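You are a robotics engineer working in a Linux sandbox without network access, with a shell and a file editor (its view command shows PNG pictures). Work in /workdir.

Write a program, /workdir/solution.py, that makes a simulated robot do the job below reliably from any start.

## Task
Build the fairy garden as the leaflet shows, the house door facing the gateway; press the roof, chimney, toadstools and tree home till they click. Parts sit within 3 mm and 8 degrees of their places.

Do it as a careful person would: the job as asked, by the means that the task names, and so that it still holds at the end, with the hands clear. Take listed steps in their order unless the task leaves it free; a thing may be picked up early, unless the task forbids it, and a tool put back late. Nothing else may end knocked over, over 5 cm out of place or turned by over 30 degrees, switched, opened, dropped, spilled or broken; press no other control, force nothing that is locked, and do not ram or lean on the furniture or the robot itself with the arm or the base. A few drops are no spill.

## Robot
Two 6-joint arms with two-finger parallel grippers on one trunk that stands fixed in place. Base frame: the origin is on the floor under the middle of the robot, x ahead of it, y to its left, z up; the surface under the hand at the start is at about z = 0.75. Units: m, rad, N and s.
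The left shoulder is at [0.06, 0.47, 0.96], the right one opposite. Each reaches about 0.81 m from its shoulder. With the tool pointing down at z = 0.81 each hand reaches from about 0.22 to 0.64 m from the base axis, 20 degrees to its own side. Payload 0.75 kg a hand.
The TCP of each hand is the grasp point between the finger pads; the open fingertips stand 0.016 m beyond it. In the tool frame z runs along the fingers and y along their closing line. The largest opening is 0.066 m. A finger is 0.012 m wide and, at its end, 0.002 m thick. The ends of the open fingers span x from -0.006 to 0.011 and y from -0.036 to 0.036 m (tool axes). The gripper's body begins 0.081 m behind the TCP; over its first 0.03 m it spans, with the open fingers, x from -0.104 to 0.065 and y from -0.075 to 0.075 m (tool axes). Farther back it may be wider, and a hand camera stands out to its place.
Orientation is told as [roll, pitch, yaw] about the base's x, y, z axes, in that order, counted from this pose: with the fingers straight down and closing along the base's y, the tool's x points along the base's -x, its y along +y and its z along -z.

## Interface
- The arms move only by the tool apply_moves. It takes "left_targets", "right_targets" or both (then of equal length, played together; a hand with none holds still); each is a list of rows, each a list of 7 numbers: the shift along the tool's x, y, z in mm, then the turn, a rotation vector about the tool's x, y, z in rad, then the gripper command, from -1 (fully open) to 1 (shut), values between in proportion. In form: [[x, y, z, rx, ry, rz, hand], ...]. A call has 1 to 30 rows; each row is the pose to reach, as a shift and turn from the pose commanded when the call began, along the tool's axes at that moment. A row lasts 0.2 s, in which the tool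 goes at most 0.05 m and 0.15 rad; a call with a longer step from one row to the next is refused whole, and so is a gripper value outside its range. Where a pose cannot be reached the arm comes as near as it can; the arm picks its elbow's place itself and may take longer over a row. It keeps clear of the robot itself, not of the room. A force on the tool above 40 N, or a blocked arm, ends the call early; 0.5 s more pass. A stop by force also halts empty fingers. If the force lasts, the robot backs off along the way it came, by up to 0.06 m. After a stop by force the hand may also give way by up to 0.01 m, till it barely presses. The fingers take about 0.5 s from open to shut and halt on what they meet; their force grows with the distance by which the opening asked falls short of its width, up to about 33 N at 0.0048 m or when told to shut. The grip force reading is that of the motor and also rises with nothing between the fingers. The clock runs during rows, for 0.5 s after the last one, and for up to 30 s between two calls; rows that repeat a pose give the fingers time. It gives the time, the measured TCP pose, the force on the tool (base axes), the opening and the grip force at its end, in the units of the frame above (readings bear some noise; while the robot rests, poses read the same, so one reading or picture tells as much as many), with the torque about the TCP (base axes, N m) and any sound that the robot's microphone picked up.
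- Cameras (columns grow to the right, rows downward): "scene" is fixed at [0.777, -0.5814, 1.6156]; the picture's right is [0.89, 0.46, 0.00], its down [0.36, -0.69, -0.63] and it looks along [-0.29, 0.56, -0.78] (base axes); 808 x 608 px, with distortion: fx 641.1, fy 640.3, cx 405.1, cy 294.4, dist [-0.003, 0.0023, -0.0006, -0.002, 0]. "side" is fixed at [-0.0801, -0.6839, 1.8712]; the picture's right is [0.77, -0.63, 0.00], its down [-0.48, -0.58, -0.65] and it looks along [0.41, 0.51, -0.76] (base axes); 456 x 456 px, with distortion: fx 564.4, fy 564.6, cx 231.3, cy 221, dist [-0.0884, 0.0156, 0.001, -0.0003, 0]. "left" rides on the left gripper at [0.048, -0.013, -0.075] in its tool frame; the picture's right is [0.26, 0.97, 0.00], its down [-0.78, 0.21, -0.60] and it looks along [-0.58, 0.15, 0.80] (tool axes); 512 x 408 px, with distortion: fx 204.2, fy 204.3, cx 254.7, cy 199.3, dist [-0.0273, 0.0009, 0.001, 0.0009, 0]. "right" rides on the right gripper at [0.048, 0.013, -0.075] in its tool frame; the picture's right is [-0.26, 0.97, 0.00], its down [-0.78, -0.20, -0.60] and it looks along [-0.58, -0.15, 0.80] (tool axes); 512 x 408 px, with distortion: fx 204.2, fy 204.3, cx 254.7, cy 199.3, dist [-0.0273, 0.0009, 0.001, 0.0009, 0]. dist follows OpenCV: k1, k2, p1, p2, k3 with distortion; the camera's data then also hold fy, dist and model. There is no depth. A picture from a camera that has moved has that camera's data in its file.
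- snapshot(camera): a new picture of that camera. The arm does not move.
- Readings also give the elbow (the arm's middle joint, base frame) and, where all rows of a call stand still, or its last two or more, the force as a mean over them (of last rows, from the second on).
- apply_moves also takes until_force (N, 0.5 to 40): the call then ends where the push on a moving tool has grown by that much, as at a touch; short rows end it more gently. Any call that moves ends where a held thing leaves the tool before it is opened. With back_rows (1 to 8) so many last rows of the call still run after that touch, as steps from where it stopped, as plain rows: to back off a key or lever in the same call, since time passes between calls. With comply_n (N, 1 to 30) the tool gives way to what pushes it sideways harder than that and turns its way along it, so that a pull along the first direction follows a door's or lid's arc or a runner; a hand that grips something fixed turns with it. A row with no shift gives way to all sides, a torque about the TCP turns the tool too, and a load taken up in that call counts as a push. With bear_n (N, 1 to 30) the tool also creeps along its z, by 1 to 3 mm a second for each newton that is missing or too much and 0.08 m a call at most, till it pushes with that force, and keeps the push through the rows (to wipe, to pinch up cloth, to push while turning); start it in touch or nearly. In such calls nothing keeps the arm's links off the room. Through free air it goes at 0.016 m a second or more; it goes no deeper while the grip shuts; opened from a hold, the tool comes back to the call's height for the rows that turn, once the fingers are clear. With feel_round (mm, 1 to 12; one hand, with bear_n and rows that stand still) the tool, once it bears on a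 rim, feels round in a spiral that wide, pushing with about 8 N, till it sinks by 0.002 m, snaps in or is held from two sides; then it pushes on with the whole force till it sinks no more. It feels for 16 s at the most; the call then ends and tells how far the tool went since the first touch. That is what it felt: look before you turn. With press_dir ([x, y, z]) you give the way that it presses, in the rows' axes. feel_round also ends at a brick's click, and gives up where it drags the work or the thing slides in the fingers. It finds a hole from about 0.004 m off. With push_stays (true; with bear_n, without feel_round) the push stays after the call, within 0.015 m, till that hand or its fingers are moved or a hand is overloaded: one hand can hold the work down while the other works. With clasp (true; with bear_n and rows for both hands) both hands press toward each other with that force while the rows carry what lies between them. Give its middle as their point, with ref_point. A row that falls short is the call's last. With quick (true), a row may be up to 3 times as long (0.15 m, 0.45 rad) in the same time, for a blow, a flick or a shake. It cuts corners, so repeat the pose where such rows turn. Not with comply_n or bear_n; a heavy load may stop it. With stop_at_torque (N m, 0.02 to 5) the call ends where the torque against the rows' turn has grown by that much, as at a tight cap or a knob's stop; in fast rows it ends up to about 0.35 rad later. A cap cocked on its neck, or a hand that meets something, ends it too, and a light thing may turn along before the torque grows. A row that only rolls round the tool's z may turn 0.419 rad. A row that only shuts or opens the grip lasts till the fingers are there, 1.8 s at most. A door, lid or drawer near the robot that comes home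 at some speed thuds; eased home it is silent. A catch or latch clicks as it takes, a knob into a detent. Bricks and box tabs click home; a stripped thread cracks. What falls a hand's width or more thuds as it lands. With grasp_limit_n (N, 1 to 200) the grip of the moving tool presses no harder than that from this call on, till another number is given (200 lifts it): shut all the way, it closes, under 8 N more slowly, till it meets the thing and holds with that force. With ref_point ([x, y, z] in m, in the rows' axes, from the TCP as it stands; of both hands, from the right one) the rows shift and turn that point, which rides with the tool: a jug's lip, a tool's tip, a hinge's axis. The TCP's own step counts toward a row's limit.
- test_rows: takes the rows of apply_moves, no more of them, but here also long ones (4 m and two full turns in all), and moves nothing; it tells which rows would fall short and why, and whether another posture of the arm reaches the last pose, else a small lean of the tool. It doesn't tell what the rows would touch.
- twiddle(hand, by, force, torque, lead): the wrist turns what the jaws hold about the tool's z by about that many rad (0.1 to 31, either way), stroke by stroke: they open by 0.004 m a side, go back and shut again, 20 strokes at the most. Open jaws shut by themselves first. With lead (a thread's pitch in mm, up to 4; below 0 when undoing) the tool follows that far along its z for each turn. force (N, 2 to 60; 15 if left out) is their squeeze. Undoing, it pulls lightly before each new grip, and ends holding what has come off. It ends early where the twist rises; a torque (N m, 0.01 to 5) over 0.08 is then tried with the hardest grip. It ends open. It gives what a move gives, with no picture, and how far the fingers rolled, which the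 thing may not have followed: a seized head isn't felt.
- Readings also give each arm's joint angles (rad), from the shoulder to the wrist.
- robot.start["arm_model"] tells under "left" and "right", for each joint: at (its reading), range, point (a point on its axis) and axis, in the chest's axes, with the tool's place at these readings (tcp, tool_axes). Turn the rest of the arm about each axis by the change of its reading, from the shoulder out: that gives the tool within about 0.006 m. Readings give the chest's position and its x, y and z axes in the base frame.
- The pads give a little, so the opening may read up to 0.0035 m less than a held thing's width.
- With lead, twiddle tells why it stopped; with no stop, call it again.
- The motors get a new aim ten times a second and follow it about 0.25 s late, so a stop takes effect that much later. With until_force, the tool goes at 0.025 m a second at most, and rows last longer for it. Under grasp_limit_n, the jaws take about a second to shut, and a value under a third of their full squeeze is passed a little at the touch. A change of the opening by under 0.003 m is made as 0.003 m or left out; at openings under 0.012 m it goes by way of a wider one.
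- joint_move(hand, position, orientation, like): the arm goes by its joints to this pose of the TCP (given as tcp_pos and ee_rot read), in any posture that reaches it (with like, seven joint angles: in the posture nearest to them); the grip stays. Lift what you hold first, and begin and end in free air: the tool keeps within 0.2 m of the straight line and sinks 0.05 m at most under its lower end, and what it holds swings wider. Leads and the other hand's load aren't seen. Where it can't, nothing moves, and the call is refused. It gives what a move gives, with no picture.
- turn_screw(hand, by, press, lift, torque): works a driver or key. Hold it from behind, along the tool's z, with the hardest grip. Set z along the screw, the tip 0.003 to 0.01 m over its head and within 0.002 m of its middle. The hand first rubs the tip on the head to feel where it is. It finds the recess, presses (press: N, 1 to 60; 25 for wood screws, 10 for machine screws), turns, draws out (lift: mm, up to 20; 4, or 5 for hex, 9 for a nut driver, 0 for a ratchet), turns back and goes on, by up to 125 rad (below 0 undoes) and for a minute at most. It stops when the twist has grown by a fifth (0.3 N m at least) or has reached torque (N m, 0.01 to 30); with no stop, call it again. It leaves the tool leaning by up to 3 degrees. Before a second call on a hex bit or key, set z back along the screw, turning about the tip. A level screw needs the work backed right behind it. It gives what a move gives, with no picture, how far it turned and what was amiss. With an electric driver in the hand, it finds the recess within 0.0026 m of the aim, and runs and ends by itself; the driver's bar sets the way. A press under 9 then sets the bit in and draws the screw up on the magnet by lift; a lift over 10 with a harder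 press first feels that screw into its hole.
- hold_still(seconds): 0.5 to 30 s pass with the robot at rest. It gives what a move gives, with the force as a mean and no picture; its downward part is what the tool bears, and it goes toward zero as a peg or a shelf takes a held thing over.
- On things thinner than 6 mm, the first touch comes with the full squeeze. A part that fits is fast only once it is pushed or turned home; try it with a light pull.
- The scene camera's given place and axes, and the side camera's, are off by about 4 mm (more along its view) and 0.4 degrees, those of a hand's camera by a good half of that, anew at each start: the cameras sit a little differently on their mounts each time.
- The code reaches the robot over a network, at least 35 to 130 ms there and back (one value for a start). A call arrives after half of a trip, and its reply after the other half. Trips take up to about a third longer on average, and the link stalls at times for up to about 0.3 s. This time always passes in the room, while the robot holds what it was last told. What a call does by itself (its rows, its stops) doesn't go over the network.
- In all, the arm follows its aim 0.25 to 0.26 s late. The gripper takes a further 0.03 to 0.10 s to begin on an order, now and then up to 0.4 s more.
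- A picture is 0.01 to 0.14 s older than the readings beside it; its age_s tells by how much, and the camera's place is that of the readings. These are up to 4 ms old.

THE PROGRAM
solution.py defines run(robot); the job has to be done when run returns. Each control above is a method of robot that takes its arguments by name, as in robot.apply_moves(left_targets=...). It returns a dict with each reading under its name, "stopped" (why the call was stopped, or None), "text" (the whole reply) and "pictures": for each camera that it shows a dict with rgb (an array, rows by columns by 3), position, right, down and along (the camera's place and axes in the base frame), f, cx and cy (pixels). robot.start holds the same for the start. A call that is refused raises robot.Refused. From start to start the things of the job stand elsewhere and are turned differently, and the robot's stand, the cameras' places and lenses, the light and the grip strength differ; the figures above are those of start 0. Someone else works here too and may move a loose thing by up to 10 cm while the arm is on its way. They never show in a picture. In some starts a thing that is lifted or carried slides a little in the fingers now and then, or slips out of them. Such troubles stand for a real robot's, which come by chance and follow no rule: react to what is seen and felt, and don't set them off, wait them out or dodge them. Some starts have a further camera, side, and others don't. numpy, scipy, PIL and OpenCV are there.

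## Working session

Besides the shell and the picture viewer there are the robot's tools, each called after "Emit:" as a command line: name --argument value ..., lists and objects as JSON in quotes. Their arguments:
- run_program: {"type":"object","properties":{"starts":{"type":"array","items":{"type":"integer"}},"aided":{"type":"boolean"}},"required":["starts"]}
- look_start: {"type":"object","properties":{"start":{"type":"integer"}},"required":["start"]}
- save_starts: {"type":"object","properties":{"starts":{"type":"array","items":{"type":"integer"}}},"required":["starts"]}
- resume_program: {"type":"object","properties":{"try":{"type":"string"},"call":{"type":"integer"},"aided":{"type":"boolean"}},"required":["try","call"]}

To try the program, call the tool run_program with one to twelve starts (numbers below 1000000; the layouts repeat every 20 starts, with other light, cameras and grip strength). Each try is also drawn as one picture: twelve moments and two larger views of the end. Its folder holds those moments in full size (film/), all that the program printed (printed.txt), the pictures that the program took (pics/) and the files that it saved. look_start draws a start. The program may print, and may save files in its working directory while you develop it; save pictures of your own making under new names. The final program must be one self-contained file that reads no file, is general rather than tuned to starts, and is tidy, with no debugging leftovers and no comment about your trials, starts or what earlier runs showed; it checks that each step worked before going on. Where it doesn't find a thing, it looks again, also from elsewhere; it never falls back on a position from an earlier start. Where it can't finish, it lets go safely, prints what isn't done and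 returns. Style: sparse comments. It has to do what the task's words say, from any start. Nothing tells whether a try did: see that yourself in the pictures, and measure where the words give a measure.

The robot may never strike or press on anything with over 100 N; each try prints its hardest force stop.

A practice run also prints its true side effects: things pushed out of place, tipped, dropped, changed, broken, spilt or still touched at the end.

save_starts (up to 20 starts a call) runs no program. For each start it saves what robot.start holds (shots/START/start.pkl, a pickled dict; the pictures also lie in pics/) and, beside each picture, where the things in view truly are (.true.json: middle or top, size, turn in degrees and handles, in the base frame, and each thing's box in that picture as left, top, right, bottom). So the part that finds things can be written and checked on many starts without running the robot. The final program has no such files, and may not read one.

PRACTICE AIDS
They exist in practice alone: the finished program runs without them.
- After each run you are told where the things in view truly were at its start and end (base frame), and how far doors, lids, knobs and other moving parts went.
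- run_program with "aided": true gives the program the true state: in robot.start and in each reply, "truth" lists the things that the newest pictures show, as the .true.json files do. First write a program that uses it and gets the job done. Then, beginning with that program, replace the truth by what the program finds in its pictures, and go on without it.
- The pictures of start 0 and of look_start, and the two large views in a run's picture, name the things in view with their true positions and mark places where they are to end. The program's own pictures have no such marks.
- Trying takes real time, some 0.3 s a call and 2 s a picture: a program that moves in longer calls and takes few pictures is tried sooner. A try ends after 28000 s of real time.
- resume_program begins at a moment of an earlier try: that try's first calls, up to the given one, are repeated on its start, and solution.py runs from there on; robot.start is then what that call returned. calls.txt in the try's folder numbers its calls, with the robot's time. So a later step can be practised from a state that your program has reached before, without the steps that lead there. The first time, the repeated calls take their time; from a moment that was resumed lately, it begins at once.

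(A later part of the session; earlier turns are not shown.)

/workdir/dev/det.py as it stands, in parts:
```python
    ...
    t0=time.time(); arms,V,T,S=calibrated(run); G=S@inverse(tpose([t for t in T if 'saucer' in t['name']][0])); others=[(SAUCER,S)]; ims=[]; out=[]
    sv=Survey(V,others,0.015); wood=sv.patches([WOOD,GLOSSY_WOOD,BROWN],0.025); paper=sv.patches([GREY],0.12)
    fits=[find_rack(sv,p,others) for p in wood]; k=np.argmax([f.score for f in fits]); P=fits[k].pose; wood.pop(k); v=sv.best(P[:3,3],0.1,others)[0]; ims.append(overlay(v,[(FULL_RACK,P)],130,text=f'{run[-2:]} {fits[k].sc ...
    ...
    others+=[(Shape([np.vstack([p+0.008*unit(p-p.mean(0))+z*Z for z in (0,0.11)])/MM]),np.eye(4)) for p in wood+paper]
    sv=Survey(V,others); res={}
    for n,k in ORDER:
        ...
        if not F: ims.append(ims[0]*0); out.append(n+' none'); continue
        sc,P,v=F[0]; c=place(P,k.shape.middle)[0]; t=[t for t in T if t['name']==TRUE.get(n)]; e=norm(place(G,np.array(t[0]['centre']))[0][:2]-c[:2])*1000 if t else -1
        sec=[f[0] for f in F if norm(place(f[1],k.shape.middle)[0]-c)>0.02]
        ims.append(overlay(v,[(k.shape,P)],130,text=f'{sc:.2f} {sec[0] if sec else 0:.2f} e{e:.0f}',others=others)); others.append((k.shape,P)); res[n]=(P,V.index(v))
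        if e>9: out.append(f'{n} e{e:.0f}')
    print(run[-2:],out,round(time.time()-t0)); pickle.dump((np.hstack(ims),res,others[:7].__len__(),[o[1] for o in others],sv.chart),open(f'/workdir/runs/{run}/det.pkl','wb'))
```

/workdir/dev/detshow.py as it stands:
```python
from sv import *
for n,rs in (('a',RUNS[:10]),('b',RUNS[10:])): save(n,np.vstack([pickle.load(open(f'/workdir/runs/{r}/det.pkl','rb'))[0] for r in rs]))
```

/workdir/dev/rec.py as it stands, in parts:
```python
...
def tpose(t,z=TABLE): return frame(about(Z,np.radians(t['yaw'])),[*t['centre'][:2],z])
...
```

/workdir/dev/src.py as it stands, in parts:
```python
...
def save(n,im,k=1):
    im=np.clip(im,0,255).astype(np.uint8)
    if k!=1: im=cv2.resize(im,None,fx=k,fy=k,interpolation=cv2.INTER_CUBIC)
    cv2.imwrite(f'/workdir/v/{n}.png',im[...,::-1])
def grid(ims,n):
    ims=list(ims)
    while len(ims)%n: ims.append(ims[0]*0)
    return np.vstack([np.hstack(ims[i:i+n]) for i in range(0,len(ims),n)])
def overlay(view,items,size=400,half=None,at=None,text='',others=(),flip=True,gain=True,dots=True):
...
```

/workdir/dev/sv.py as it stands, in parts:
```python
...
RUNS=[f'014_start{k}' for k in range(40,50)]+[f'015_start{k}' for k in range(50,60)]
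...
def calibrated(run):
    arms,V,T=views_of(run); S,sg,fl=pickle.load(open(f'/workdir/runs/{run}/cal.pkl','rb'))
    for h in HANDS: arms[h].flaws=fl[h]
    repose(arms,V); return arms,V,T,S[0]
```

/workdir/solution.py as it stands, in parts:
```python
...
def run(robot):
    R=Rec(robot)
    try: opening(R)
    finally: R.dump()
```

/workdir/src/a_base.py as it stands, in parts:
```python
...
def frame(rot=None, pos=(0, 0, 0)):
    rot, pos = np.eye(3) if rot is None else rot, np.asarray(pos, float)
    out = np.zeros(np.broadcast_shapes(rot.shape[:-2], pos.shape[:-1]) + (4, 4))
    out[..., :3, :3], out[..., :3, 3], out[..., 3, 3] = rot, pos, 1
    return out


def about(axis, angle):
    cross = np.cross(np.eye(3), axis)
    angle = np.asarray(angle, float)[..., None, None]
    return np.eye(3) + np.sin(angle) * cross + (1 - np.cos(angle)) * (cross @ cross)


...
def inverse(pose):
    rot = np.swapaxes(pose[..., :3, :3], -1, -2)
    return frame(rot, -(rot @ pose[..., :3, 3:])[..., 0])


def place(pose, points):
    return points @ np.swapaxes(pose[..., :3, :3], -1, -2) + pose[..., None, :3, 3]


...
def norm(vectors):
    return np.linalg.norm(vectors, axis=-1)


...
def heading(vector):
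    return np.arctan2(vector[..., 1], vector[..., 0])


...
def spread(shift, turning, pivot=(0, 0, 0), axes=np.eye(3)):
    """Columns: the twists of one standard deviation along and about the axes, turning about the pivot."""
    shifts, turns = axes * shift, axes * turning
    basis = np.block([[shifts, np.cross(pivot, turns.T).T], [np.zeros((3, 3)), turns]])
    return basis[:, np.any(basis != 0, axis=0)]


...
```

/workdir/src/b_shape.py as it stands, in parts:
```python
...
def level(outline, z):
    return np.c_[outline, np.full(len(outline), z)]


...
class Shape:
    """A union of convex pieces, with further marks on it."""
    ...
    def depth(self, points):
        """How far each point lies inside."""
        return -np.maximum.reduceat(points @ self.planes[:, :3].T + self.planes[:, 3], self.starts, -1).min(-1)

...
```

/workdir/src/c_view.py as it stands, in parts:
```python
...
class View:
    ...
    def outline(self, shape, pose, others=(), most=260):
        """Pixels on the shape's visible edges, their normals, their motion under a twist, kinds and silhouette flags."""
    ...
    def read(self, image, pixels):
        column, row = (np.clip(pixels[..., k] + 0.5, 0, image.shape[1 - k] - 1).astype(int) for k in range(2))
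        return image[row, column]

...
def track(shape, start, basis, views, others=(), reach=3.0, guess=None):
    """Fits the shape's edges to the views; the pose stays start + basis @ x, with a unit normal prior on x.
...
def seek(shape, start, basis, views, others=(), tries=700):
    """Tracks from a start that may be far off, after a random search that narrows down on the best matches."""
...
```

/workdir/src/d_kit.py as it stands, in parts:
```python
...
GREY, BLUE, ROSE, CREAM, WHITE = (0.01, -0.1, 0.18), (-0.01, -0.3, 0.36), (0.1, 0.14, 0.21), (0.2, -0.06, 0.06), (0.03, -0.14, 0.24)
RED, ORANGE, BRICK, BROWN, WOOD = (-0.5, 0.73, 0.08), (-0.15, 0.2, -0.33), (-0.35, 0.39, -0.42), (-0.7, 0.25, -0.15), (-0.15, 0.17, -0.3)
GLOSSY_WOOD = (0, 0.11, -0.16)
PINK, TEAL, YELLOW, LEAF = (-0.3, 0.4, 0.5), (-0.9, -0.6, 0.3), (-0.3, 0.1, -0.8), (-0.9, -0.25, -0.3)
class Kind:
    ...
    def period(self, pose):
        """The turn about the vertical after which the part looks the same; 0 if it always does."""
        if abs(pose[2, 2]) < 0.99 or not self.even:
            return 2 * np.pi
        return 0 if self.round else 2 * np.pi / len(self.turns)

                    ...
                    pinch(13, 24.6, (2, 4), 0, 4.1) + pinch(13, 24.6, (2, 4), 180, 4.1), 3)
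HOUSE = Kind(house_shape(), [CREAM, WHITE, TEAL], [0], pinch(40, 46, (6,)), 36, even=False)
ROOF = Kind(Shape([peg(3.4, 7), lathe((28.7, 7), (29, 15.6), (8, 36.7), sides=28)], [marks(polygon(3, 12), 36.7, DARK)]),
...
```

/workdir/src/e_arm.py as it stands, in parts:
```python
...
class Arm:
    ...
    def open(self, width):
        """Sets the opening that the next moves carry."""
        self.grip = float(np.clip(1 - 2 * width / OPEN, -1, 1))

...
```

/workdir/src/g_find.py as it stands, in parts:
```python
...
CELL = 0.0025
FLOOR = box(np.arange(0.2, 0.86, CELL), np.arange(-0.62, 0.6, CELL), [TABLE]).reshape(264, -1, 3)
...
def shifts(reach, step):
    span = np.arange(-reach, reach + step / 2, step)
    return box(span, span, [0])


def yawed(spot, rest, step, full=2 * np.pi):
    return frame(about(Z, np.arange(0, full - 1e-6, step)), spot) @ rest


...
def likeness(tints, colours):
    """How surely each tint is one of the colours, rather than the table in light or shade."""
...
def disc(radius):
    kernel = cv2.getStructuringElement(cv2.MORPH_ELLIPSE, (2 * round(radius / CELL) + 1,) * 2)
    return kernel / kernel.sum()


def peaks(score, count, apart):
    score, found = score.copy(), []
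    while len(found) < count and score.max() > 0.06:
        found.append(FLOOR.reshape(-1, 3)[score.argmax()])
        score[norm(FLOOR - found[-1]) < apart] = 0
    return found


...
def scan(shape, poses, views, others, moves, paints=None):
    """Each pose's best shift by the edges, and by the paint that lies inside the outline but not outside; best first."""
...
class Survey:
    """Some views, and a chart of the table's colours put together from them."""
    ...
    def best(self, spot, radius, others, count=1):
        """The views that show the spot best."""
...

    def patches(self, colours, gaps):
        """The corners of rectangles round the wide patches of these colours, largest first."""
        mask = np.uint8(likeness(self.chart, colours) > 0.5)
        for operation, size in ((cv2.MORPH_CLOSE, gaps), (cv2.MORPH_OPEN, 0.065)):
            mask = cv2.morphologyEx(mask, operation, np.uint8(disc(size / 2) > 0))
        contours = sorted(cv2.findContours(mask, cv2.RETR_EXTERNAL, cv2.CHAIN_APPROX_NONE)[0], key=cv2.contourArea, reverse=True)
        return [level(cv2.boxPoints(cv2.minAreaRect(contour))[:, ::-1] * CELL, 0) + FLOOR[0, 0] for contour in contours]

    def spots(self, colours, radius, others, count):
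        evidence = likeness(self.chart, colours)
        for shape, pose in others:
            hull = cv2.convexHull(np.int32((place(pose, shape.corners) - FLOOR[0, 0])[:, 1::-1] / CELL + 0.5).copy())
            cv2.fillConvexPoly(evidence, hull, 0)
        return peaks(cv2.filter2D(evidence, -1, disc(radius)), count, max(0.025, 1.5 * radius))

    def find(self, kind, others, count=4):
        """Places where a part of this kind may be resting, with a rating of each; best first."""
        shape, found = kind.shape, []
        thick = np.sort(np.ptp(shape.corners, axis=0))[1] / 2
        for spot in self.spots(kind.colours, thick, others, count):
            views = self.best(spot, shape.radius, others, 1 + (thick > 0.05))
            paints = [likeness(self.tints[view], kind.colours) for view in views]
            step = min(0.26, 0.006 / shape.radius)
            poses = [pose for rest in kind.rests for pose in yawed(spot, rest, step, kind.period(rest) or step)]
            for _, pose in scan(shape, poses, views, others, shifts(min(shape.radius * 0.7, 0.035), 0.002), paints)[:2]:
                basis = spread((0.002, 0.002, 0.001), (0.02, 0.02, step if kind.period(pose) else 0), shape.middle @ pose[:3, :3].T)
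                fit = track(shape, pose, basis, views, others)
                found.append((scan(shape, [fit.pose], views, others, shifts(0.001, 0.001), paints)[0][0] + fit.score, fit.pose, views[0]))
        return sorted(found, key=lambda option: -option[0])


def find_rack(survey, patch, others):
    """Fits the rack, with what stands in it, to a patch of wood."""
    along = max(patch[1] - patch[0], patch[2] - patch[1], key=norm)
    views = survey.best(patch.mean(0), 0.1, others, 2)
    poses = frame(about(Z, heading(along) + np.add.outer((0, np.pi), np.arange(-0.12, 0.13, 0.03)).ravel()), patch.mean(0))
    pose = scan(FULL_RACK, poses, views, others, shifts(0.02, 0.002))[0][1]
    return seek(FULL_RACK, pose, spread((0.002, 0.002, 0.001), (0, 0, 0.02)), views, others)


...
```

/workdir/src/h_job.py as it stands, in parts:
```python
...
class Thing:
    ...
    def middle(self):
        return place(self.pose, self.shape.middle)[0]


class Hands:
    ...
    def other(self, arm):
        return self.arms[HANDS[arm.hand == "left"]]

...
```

View /workdir/v/a.png

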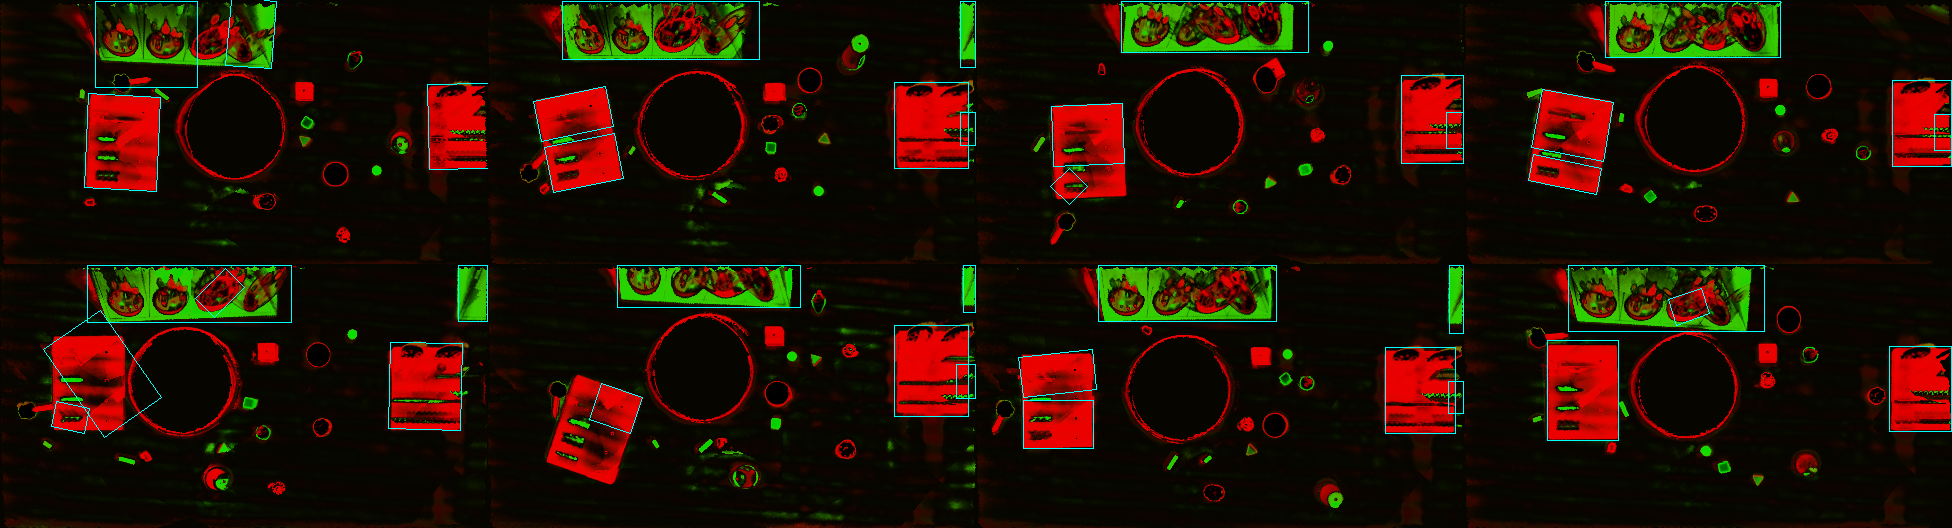

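```bash
cd /workdir && python - <<'EOF'
p='/workdir/src/g_find.py'; s=open(p).read()
a=s.index('    def patches('); b=s.index('    def find(')
s=s[:a]+'''    def evidence(self, colours, others):
        evidence = likeness(self.chart, colours)
        for shape, pose in others:
            hull = cv2.convexHull(np.int32((place(pose, shape.corners) - FLOOR[0, 0])[:, 1::-1] / CELL + 0.5).copy())
            cv2.fillConvexPoly(evidence, hull, 0)
        return evidence

    def rectangles(self, colours, size, others, count):
        """Poses of the rectangles of this size that the colours fill best."""
        evidence, yaws, scores = self.evidence(colours, others), np.arange(-np.pi / 2, np.pi / 2, 0.05), []
        cells = shifts(CELL * 92, CELL).reshape(185, 185, 3)
        for rot in about(Z, yaws):
            beyond = (np.abs(cells @ rot)[..., :2] - np.array(size) / 2).max(-1)
            inner, ring = beyond < 0, (beyond >= 0) & (beyond < 0.015)
            scores.append(cv2.filter2D(evidence, -1, inner / inner.sum() - ring / ring.sum()))
        return [frame(about(Z, yaws[np.argmax(scores, 0)[cell]]), FLOOR[cell]) for cell in peaks(np.max(scores, 0), count, 0.15)]

    def clutter(self, others):
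        """Boxes round the large things that aren't part of the kit."""
        mask = np.uint8(self.evidence([WOOD, GLOSSY_WOOD, BROWN, GREY, PINK], others) > 0.5)
        for operation, radius in ((cv2.MORPH_CLOSE, 0.012), (cv2.MORPH_OPEN, 0.042), (cv2.MORPH_DILATE, 0.006)):
            mask = cv2.morphologyEx(mask, operation, np.uint8(disc(radius) > 0))
        outlines = (cv2.boxPoints(cv2.minAreaRect(contour))[:, ::-1] * CELL + FLOOR[0, 0, :2]
                    for contour in cv2.findContours(mask, cv2.RETR_EXTERNAL, cv2.CHAIN_APPROX_NONE)[0])
        return [Shape([np.vstack([level(outline / MM, 0), level(outline / MM, 110)])]) for outline in outlines]

'''+s[b:]
s=s.replace("found.append(FLOOR.reshape(-1, 3)[score.argmax()])\n        score[norm(FLOOR - found[-1]) < apart] = 0","found.append(np.unravel_index(score.argmax(), score.shape))\n        score[norm(FLOOR - FLOOR[found[-1]]) < apart] = 0")
s=s.replace("        for spot in self.spots(kind.colours, thick, others, count):\n","        for cell in peaks(cv2.filter2D(self.evidence(kind.colours, others), -1, disc(thick)), count, max(0.025, 1.5 * thick)):\n            spot = FLOOR[cell]\n")
s=s.replace("self.best(spot, shape.radius, others, 1 + (thick > 0.05))","self.best(spot, shape.radius, others)")
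s=s[:s.index('def find_rack(')]+'''def find_rack(survey, others):
    fits = []
    for pose in survey.rectangles([WOOD, GLOSSY_WOOD, BROWN], (0.23, 0.17), others, 2):
        views = survey.best(pose[:3, 3], 0.1, others, 2)
        poses = pose @ frame(about(Z, np.add.outer((0, np.pi), np.arange(-0.06, 0.07, 0.03)).ravel()))
        pose = scan(FULL_RACK, poses, views, others, shifts(0.014, 0.002))[0][1]
        fits.append(seek(FULL_RACK, pose, spread((0.002, 0.002, 0.001), (0, 0, 0.02)), views, others))
    return max(fits, key=lambda fit: fit.score, default=None)


def find_leaflet(survey, others):
    """Fits the leaflet to the strip of paper along its foot."""
    for pose in survey.rectangles([GREY], (0.02, 0.42), others, 1):
        views = survey.best(pose[:3, 3] + 0.1 * (X + Z), 0.12, others, 3)
        poses = pose @ frame(about(Z, np.arange(-0.04, 0.05, 0.02)), -0.015 * X)
        pose = scan(LEAFLET, poses, views, others, shifts(0.03, 0.003) * (0.4, 1, 1))[0][1]
        return seek(LEAFLET, pose, spread((0.002, 0.003, 0), (0, 0, 0.01)), views, others)
    return None
'''
open(p,'w').write(s)
p='/workdir/dev/det.py'; s=open(p).read()
a=s.index('    sv=Survey(V,others,0.015)'); b=s.index("    sv=Survey(V,others); res")
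s=s[:a]+'''    sv=Survey(V,others,0.015); f=find_rack(sv,others); P=f.pose; v=sv.best(P[:3,3],0.1,others)[0]; ims.append(overlay(v,[(FULL_RACK,P)],130,text=f'{run[-2:]} {f.score:.2f}'))
    g=[t for t in T if 'gate' in t['name']][0]; out.append(f'rack {f.score:.2f} {norm((P@RACKED["gateway"])[:2,3]-(G@tpose(g))[:2,3])*1000:.0f}')
    f=find_leaflet(sv,others); ims.append(overlay(V[6],[(LEAFLET,f.pose)],130,text=f'{f.score:.2f}')); out.append(f'{f.score:.2f} {f.pose[:2,3]*1000}')
    others+=[(RACK,P),(LEAFLET,f.pose)]+[(GATEWAY.shape if 'gate' in n else FENCE.shape,P@p) for n,p in RACKED.items()]
    cl=sv.clutter(others); others+=[(c,frame(pos=TABLE*Z)) for c in cl]; out.append([c.middle[:2] for c in cl])
'''+s[b:]
open(p,'w').write(s)
EOF
cd dev; export OMP_NUM_THREADS=1 OPENBLAS_NUM_THREADS=1; python det.py 0 > /tmp/o0 & python det.py 1 > /tmp/o1; wait; cat /tmp/o0 /tmp/o1 | sort | sed 's/array//g'; python detshow.py
```

```text
40 ['rack 0.72 2', '0.57 [707.06 136.24]', [([ 0.54, -0.54])], 'tall stalk e351'] 10
41 ['rack 0.39 861', '0.56 [725.72  48.57]', [([0.54, 0.32])], 'roof e11', 'flower pot e14', 'house e553', 'orange cap e9', 'chimney e15', 'tall stalk e129', 'short stalk e14'] 10
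42 ['rack 0.68 0', '0.58 [730.9   39.08]', [([ 0.54, -0.54])], 'tall stalk e396', 'short stalk e321'] 9
43 ['rack 0.72 2', '0.52 [717.44   3.66]', [([ 0.55, -0.54])], 'short stalk e131'] 10
44 ['rack 0.70 1', '0.72 [741.84  -0.47]', [([ 0.56, -0.54])]] 10
45 ['rack 0.77 0', '0.59 [722.29 182.42]', [([ 0.55, -0.51])], 'house e15', 'tall stalk e740', 'short stalk e898'] 10
46 ['rack 0.69 3', '0.73 [743.1   21.11]', [([ 0.56, -0.54])], 'house e676', 'tall stalk e601'] 10
47 ['rack 0.67 1', '0.58 [726.04 105.66]', [([ 0.55, -0.54])], 'chimney e358'] 10
48 ['rack 0.75 0', '0.69 [718.45 -23.48]', [([ 0.55, -0.52])], 'house e441', 'tall stalk e845'] 10
49 ['rack 0.75 1', '0.70 [725.25  24.23]', [([ 0.54, -0.54])]] 9
50 ['rack 0.76 2', '0.72 [723.98  32.12]', [([ 0.54, -0.55])], 'tall stalk e317', 'short stalk e560'] 10
51 ['rack 0.67 4', '0.66 [764.64  85.13]', [([ 0.6 , -0.52])], 'house e12', 'tall stalk e404'] 9
52 ['rack 0.77 3', '0.77 [726.41  25.94]', [([ 0.55, -0.54])], 'three-sided stone e10'] 9
53 ['rack 0.41 846', '0.63 [732.42 120.96]', [([ 0.78, -0.58]), ([0.63, 0.38])], 'round stone e721', 'orange cap e570'] 10
54 ['rack 0.74 0', '0.60 [713.04 109.58]', [([ 0.55, -0.54])]] 10
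55 ['rack 0.74 1', '0.70 [735.08  35.18]', [([ 0.55, -0.54])], 'house e190'] 9
56 ['rack 0.73 1', '0.70 [772.82  58.53]', [([ 0.59, -0.51])]] 10
57 ['rack 0.67 1', '0.73 [726.74  10.51]', [([ 0.56, -0.54])]] 9
58 ['rack 0.71 1', '0.75 [729.66  41.4 ]', [([ 0.56, -0.54])], 'house e329'] 10
59 ['rack 0.80 1', '0.68 [729.95  71.35]', [([ 0.54, -0.51])], 'house e591', 'tall stalk e820', 'short stalk e332'] 10
```

```bash
cd /workdir/dev && python - <<'EOF'
from sv import *
for r in (1,13):
    arms,V,T,S=calibrated(RUNS[r]); o=[(SAUCER,S)]; sv=Survey(V,o,0.015)
    for p in sv.rectangles([WOOD, GLOSSY_WOOD, BROWN], (0.23, 0.17), o, 3): print(r,p[:3,3]*1000,heading(p[:3,0]),[V.index(v) for v in sv.best(p[:3,3],0.1,o,2)])
    print([t['centre'] for t in T if 'gate' in t['name']])
EOF
```

```text
1 [ 537.5 -530.   750. ] 0.029203673205104863 [8, 13]
1 [577.5 305.  750. ] 1.479203673205106 [3, 2]
1 [437.5 360.  750. ] 1.1292036732051058 [4, 1]
[[0.587, 0.36, 0.798]]
13 [ 555. -465.  750.] 0.029203673205104863 [13, 12]
13 [607.5 360.  750. ] 1.479203673205106 [3, 5]
13 [462.5 400.  750. ] -1.5207963267948965 [4, 0]
[[0.601, 0.424, 0.798]]
```

View /workdir/v/a.png

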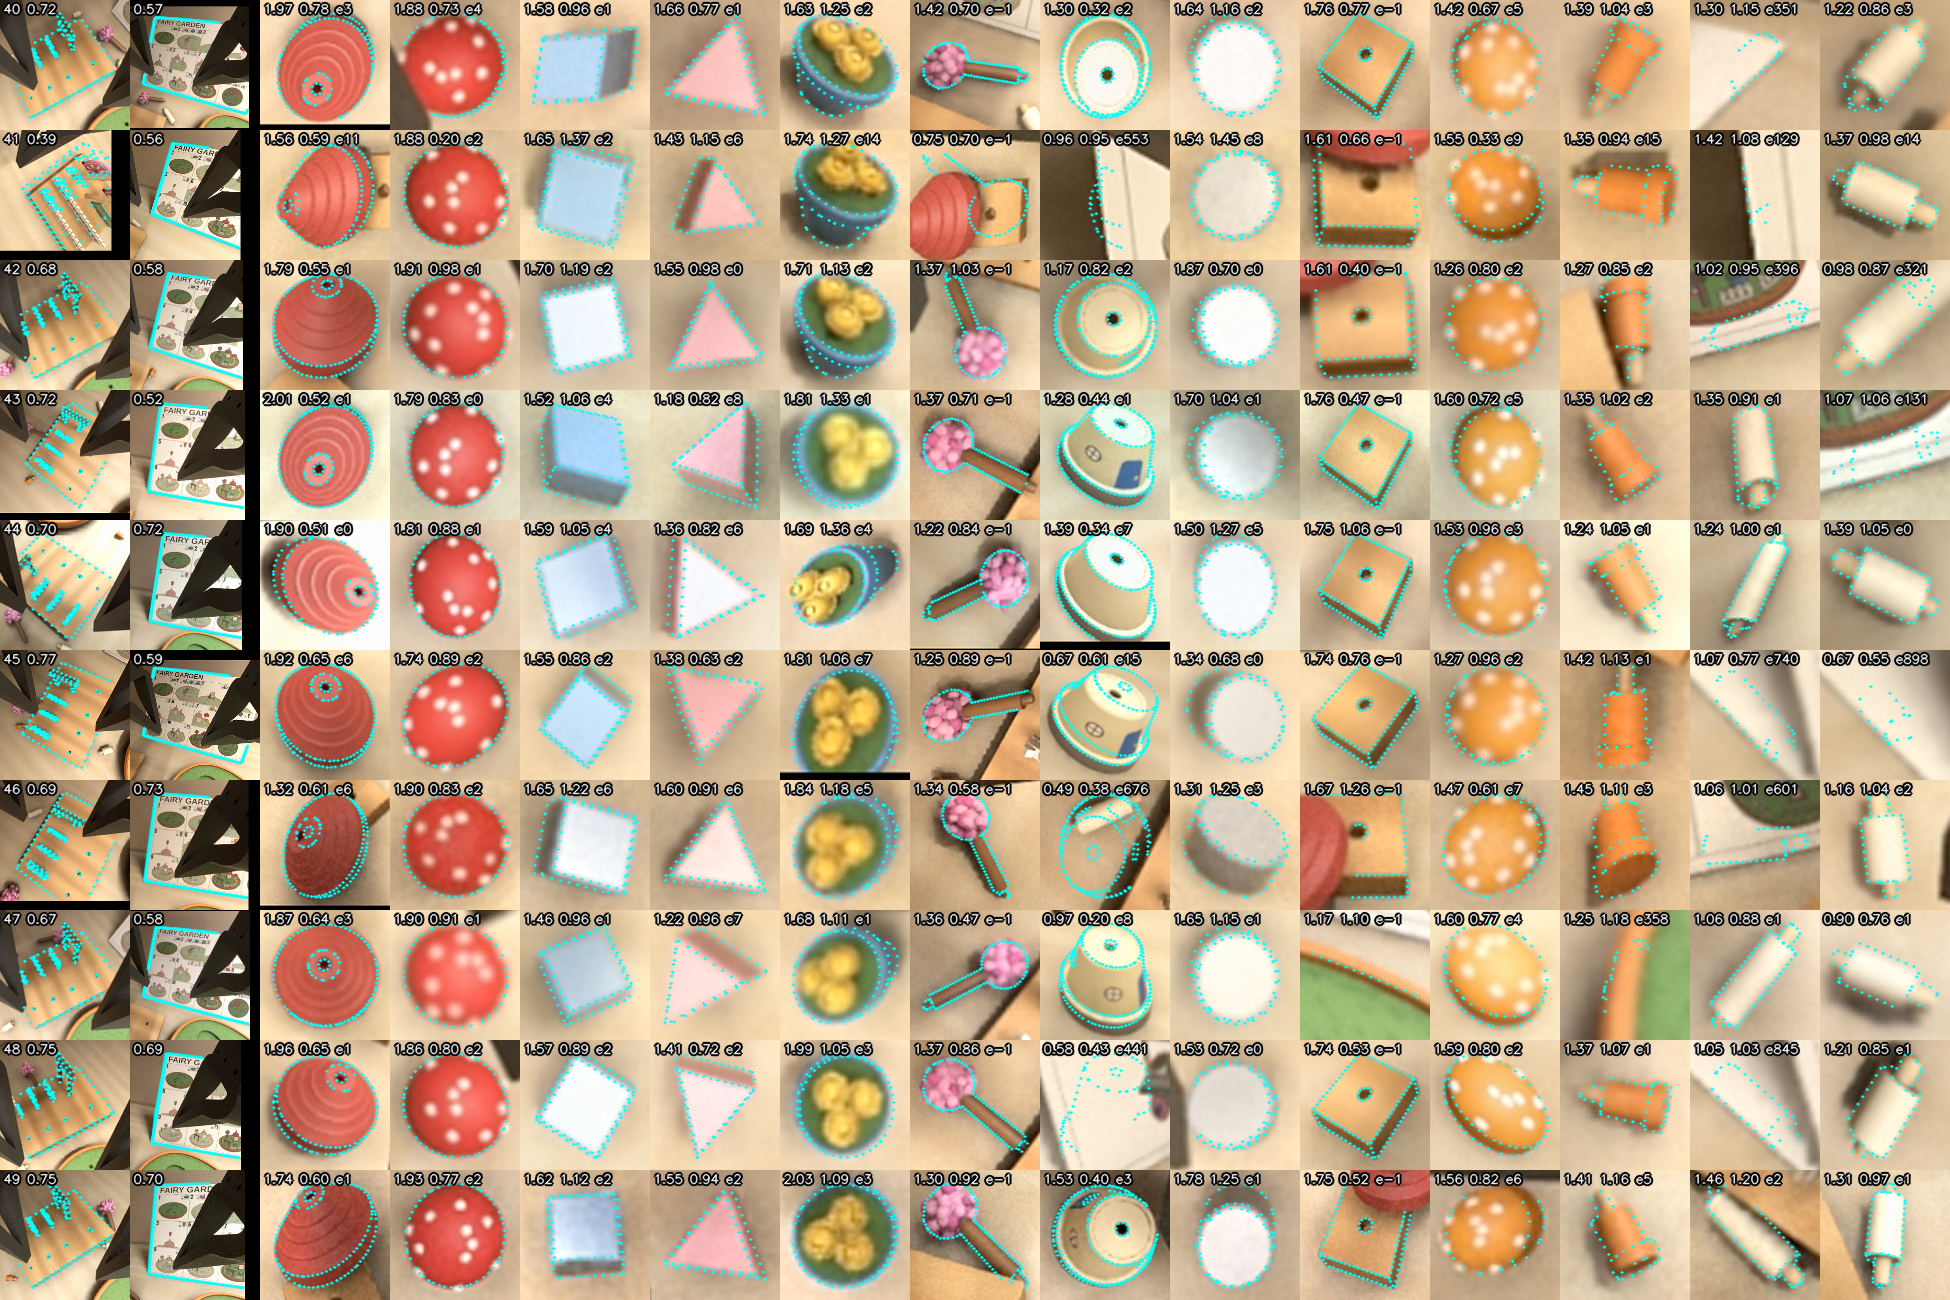

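```bash
cd /workdir && python - <<'EOF'
p='/workdir/src/g_find.py'; s=open(p).read()
a=s.index('    def find('); b=s.index('def find_rack(')
s=s[:a]+'''    def rate(self, kind, pose, view, others):
        """The pose fitted to one view, and how well it explains it; what is hidden there counts for little."""
        shape = kind.shape
        basis = spread((0.002, 0.002, 0.001), (0.02, 0.02, 0.1 if kind.period(pose) else 0), shape.middle @ pose[:3, :3].T)
        fit = track(shape, pose, basis, [view], others)
        score = scan(shape, [fit.pose], [view], others, shifts(0.001, 0.001), [likeness(self.tints[view], kind.colours)])[0][0]
        shown = min(1, fit.count / max(1, len(shape.outline(place(inverse(pose), view.eye)[0], 2 / view.focal[0], 260)[0])))
        return fit.pose, shown * (score + fit.score) + (1 - shown) * 0.5

    def find(self, kind, others, count=5):
        """Places where a part of this kind may be resting, with a rating of each; best first."""
        shape, found = kind.shape, []
        thick = np.sort(np.ptp(shape.corners, axis=0))[1] / 2
        evidence = cv2.filter2D(self.evidence(kind.colours, others), -1, disc(thick)) * (FLOOR[..., 1] > -0.52)
        for cell in peaks(evidence, count, max(0.025, 1.2 * thick)):
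            views, step = self.best(FLOOR[cell], shape.radius, others, 2), min(0.26, 0.006 / shape.radius)
            poses = [pose for rest in kind.rests for pose in yawed(FLOOR[cell], rest, step, kind.period(rest) or step)]
            paint = likeness(self.tints[views[0]], kind.colours)
            for _, pose in scan(shape, poses, views[:1], others, shifts(min(shape.radius * 0.7, 0.03), 0.002), [paint])[:3]:
                pose, rating = self.rate(kind, pose, views[0], others)
                for view in views[1:]:
                    again = scan(shape, [pose], [view], others, shifts(0.008, 0.002))[0][1]
                    rating = 0.65 * rating + 0.35 * self.rate(kind, again, view, others)[1]
                sunk = max((other.depth(place(inverse(spot) @ pose, shape.corners)).max() for other, spot in others), default=0)
                found.append((rating - np.clip(sunk / MM - 5, 0, 10) / 10, pose))
        return sorted(found, key=lambda option: -option[0])


'''+s[b:]
s=s.replace("            cv2.fillConvexPoly(evidence, hull, 0)\n","            cv2.fillConvexPoly(evidence, hull, 0)\n            cv2.polylines(evidence, [hull], True, 0, 2)\n")
s=s.replace("evidence, yaws, scores = self.evidence(colours, others),","evidence, yaws, scores = np.minimum(self.evidence(colours, others), 0.3),").replace("peaks(np.max(scores, 0), count, 0.15)","peaks(np.max(scores, 0), count, 0.05)").replace("[WOOD, GLOSSY_WOOD, BROWN], (0.23, 0.17), others, 2)","[WOOD, GLOSSY_WOOD, BROWN], (0.23, 0.17), others, 4)")
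open(p,'w').write(s)
p='/workdir/src/d_kit.py'; s=open(p).read()
s=s.replace("[CREAM, WHITE, TEAL]","[CREAM, WHITE, TEAL, BEIGE]").replace("GLOSSY_WOOD = (0, 0.11, -0.16)","GLOSSY_WOOD, BEIGE = (0, 0.11, -0.16), (-0.2, 0.02, -0.18)")
open(p,'w').write(s)
p='/workdir/dev/det.py'; s=open(p).read()
s=s.replace("sc,P,v=F[0];","sc,P=F[0]; v=sv.best(place(P,k.shape.middle)[0]*(1,1,0)+TABLE*Z,k.shape.radius,others)[0];").replace("if e>9:","if e>18 or sec and sec[0]>sc-0.1:").replace("f'{n} e{e:.0f}'","f'{n} e{e:.0f} {sc:.2f} {max(sec+[0]):.2f}'").replace("out.append([c.middle[:2] for c in cl])","out.append(len(cl))").replace(" {f.pose[:2,3]*1000}","")
open(p,'w').write(s)
EOF
cd dev; export OMP_NUM_THREADS=1 OPENBLAS_NUM_THREADS=1; python det.py 0 > /tmp/o0 & python det.py 1 > /tmp/o1; wait; cat /tmp/o0 /tmp/o1 | sort | sed 's/array//g'; python detshow.py
```

```text
40 ['rack 0.72 2', '0.56', 1] 21
41 ['rack 0.39 861', '0.55', 1, 'tree e-1 0.70 0.70', 'block e-1 0.63 0.59', 'tall stalk e138 0.96 0.82'] 21
42 ['rack 0.68 0', '0.57', 1] 21
43 ['rack 0.72 2', '0.51', 1] 21
44 ['rack 0.70 1', '0.72', 1] 21
45 ['rack 0.77 0', '0.59', 1] 21
46 ['rack 0.69 3', '0.73', 1] 20
47 ['rack 0.67 1', '0.58', 1, 'block e-1 0.46 0.38'] 21
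48 ['rack 0.75 0', '0.69', 1] 20
49 ['rack 0.59 952', '0.70', 1, 'tree e-1 0.73 0.64', 'tall stalk e530 1.22 1.04', 'short stalk e2 0.94 0.93'] 20
50 ['rack 0.76 2', '0.72', 1] 20
51 ['rack 0.39 963', '0.66', 1, 'tree e-1 0.68 0.64'] 21
52 ['rack 0.77 3', '0.77', 1] 21
53 ['rack 0.76 2', '0.63', 2, 'three-sided stone e5 1.02 0.97'] 21
54 ['rack 0.74 0', '0.61', 1] 21
55 ['rack 0.74 1', '0.70', 1] 21
56 ['rack 0.73 1', '0.70', 1, 'round stone e2 1.17 1.09'] 21
57 ['rack 0.67 1', '0.74', 1] 21
58 ['rack 0.71 1', '0.75', 1] 19
59 ['rack 0.80 1', '0.68', 1, 'round stone e3 1.13 1.04'] 19
```

```bash
cd /workdir/dev && python - <<'EOF'
from sv import *
ims=[]
for r in (1,9,11,13):
    arms,V,T,S=calibrated(RUNS[r]); o=[(SAUCER,S)]; sv=Survey(V,o,0.015); C=[WOOD, GLOSSY_WOOD, BROWN]
    im=np.ascontiguousarray(np.dstack([np.minimum(sv.evidence(C,o),0.3)/0.3,sv.evidence([WOOD],o),sv.evidence([BROWN],o)])*255).astype(np.uint8)
    for p in sv.rectangles(C, (0.23, 0.17), o, 4): cv2.polylines(im,[np.int32((place(p,box((-.115,.115),(-.085,.085),[0])[[0,1,3,2]])-FLOOR[0,0])[:,1::-1]/CELL).copy()],True,(0,255,0))
    ims.append(im[::-1,::-1])
save('a',grid(ims,2),1.5)
EOF
```

```text
(no output)
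```

View /workdir/v/a.png

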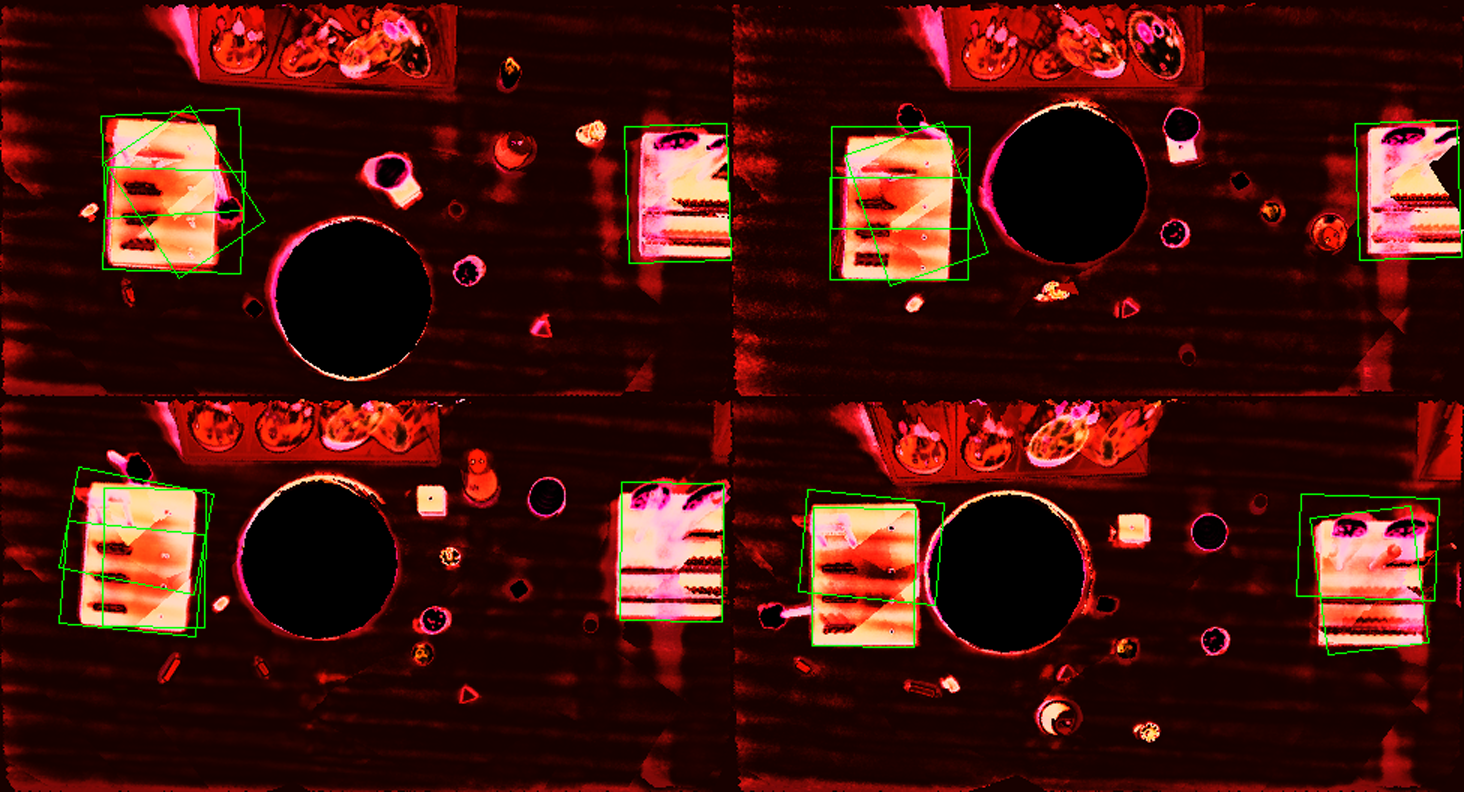

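```bash
cd /workdir && sed -i 's/inner, ring = beyond < 0, (beyond >= 0) & (beyond < 0.015)/inner, ring = beyond < 0, np.abs(beyond - 0.022) < 0.01/; s/cells = shifts(CELL \* 92, CELL).reshape(185, 185, 3)/cells = shifts(CELL * 98, CELL).reshape(197, 197, 3)/' src/g_find.py; cd dev; export OMP_NUM_THREADS=1 OPENBLAS_NUM_THREADS=1; python det.py 0 > /tmp/o0 & python det.py 1 > /tmp/o1; wait; cat /tmp/o0 /tmp/o1 | sort | sed 's/array//g'; python detshow.py
```

```text
40 ['rack 0.72 2', '0.57', 1] 20
41 ['rack 0.61 5', '0.56', 1, 'tree e-1 0.76 0.70'] 19
42 ['rack 0.68 0', '0.57', 1] 19
43 ['rack 0.72 2', '0.51', 1] 19
44 ['rack 0.70 1', '0.72', 1] 19
45 ['rack 0.77 0', '0.60', 1] 20
46 ['rack 0.69 3', '0.73', 1] 19
47 ['rack 0.67 1', '0.58', 1, 'block e-1 0.46 0.38'] 19
48 ['rack 0.75 0', '0.69', 1] 19
49 ['rack 0.75 1', '0.70', 1] 19
50 ['rack 0.76 2', '0.72', 1] 19
51 ['rack 0.67 4', '0.66', 1] 19
52 ['rack 0.77 3', '0.77', 1] 19
53 ['rack 0.76 2', '0.61', 2, 'three-sided stone e5 1.02 0.97'] 19
54 ['rack 0.74 1', '0.60', 1] 19
55 ['rack 0.75 1', '0.70', 1] 18
56 ['rack 0.74 1', '0.70', 1, 'round stone e2 1.17 1.09'] 20
57 ['rack 0.67 1', '0.74', 1] 19
58 ['rack 0.71 1', '0.75', 1] 19
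59 ['rack 0.80 1', '0.68', 1, 'round stone e3 1.13 1.04'] 18
```

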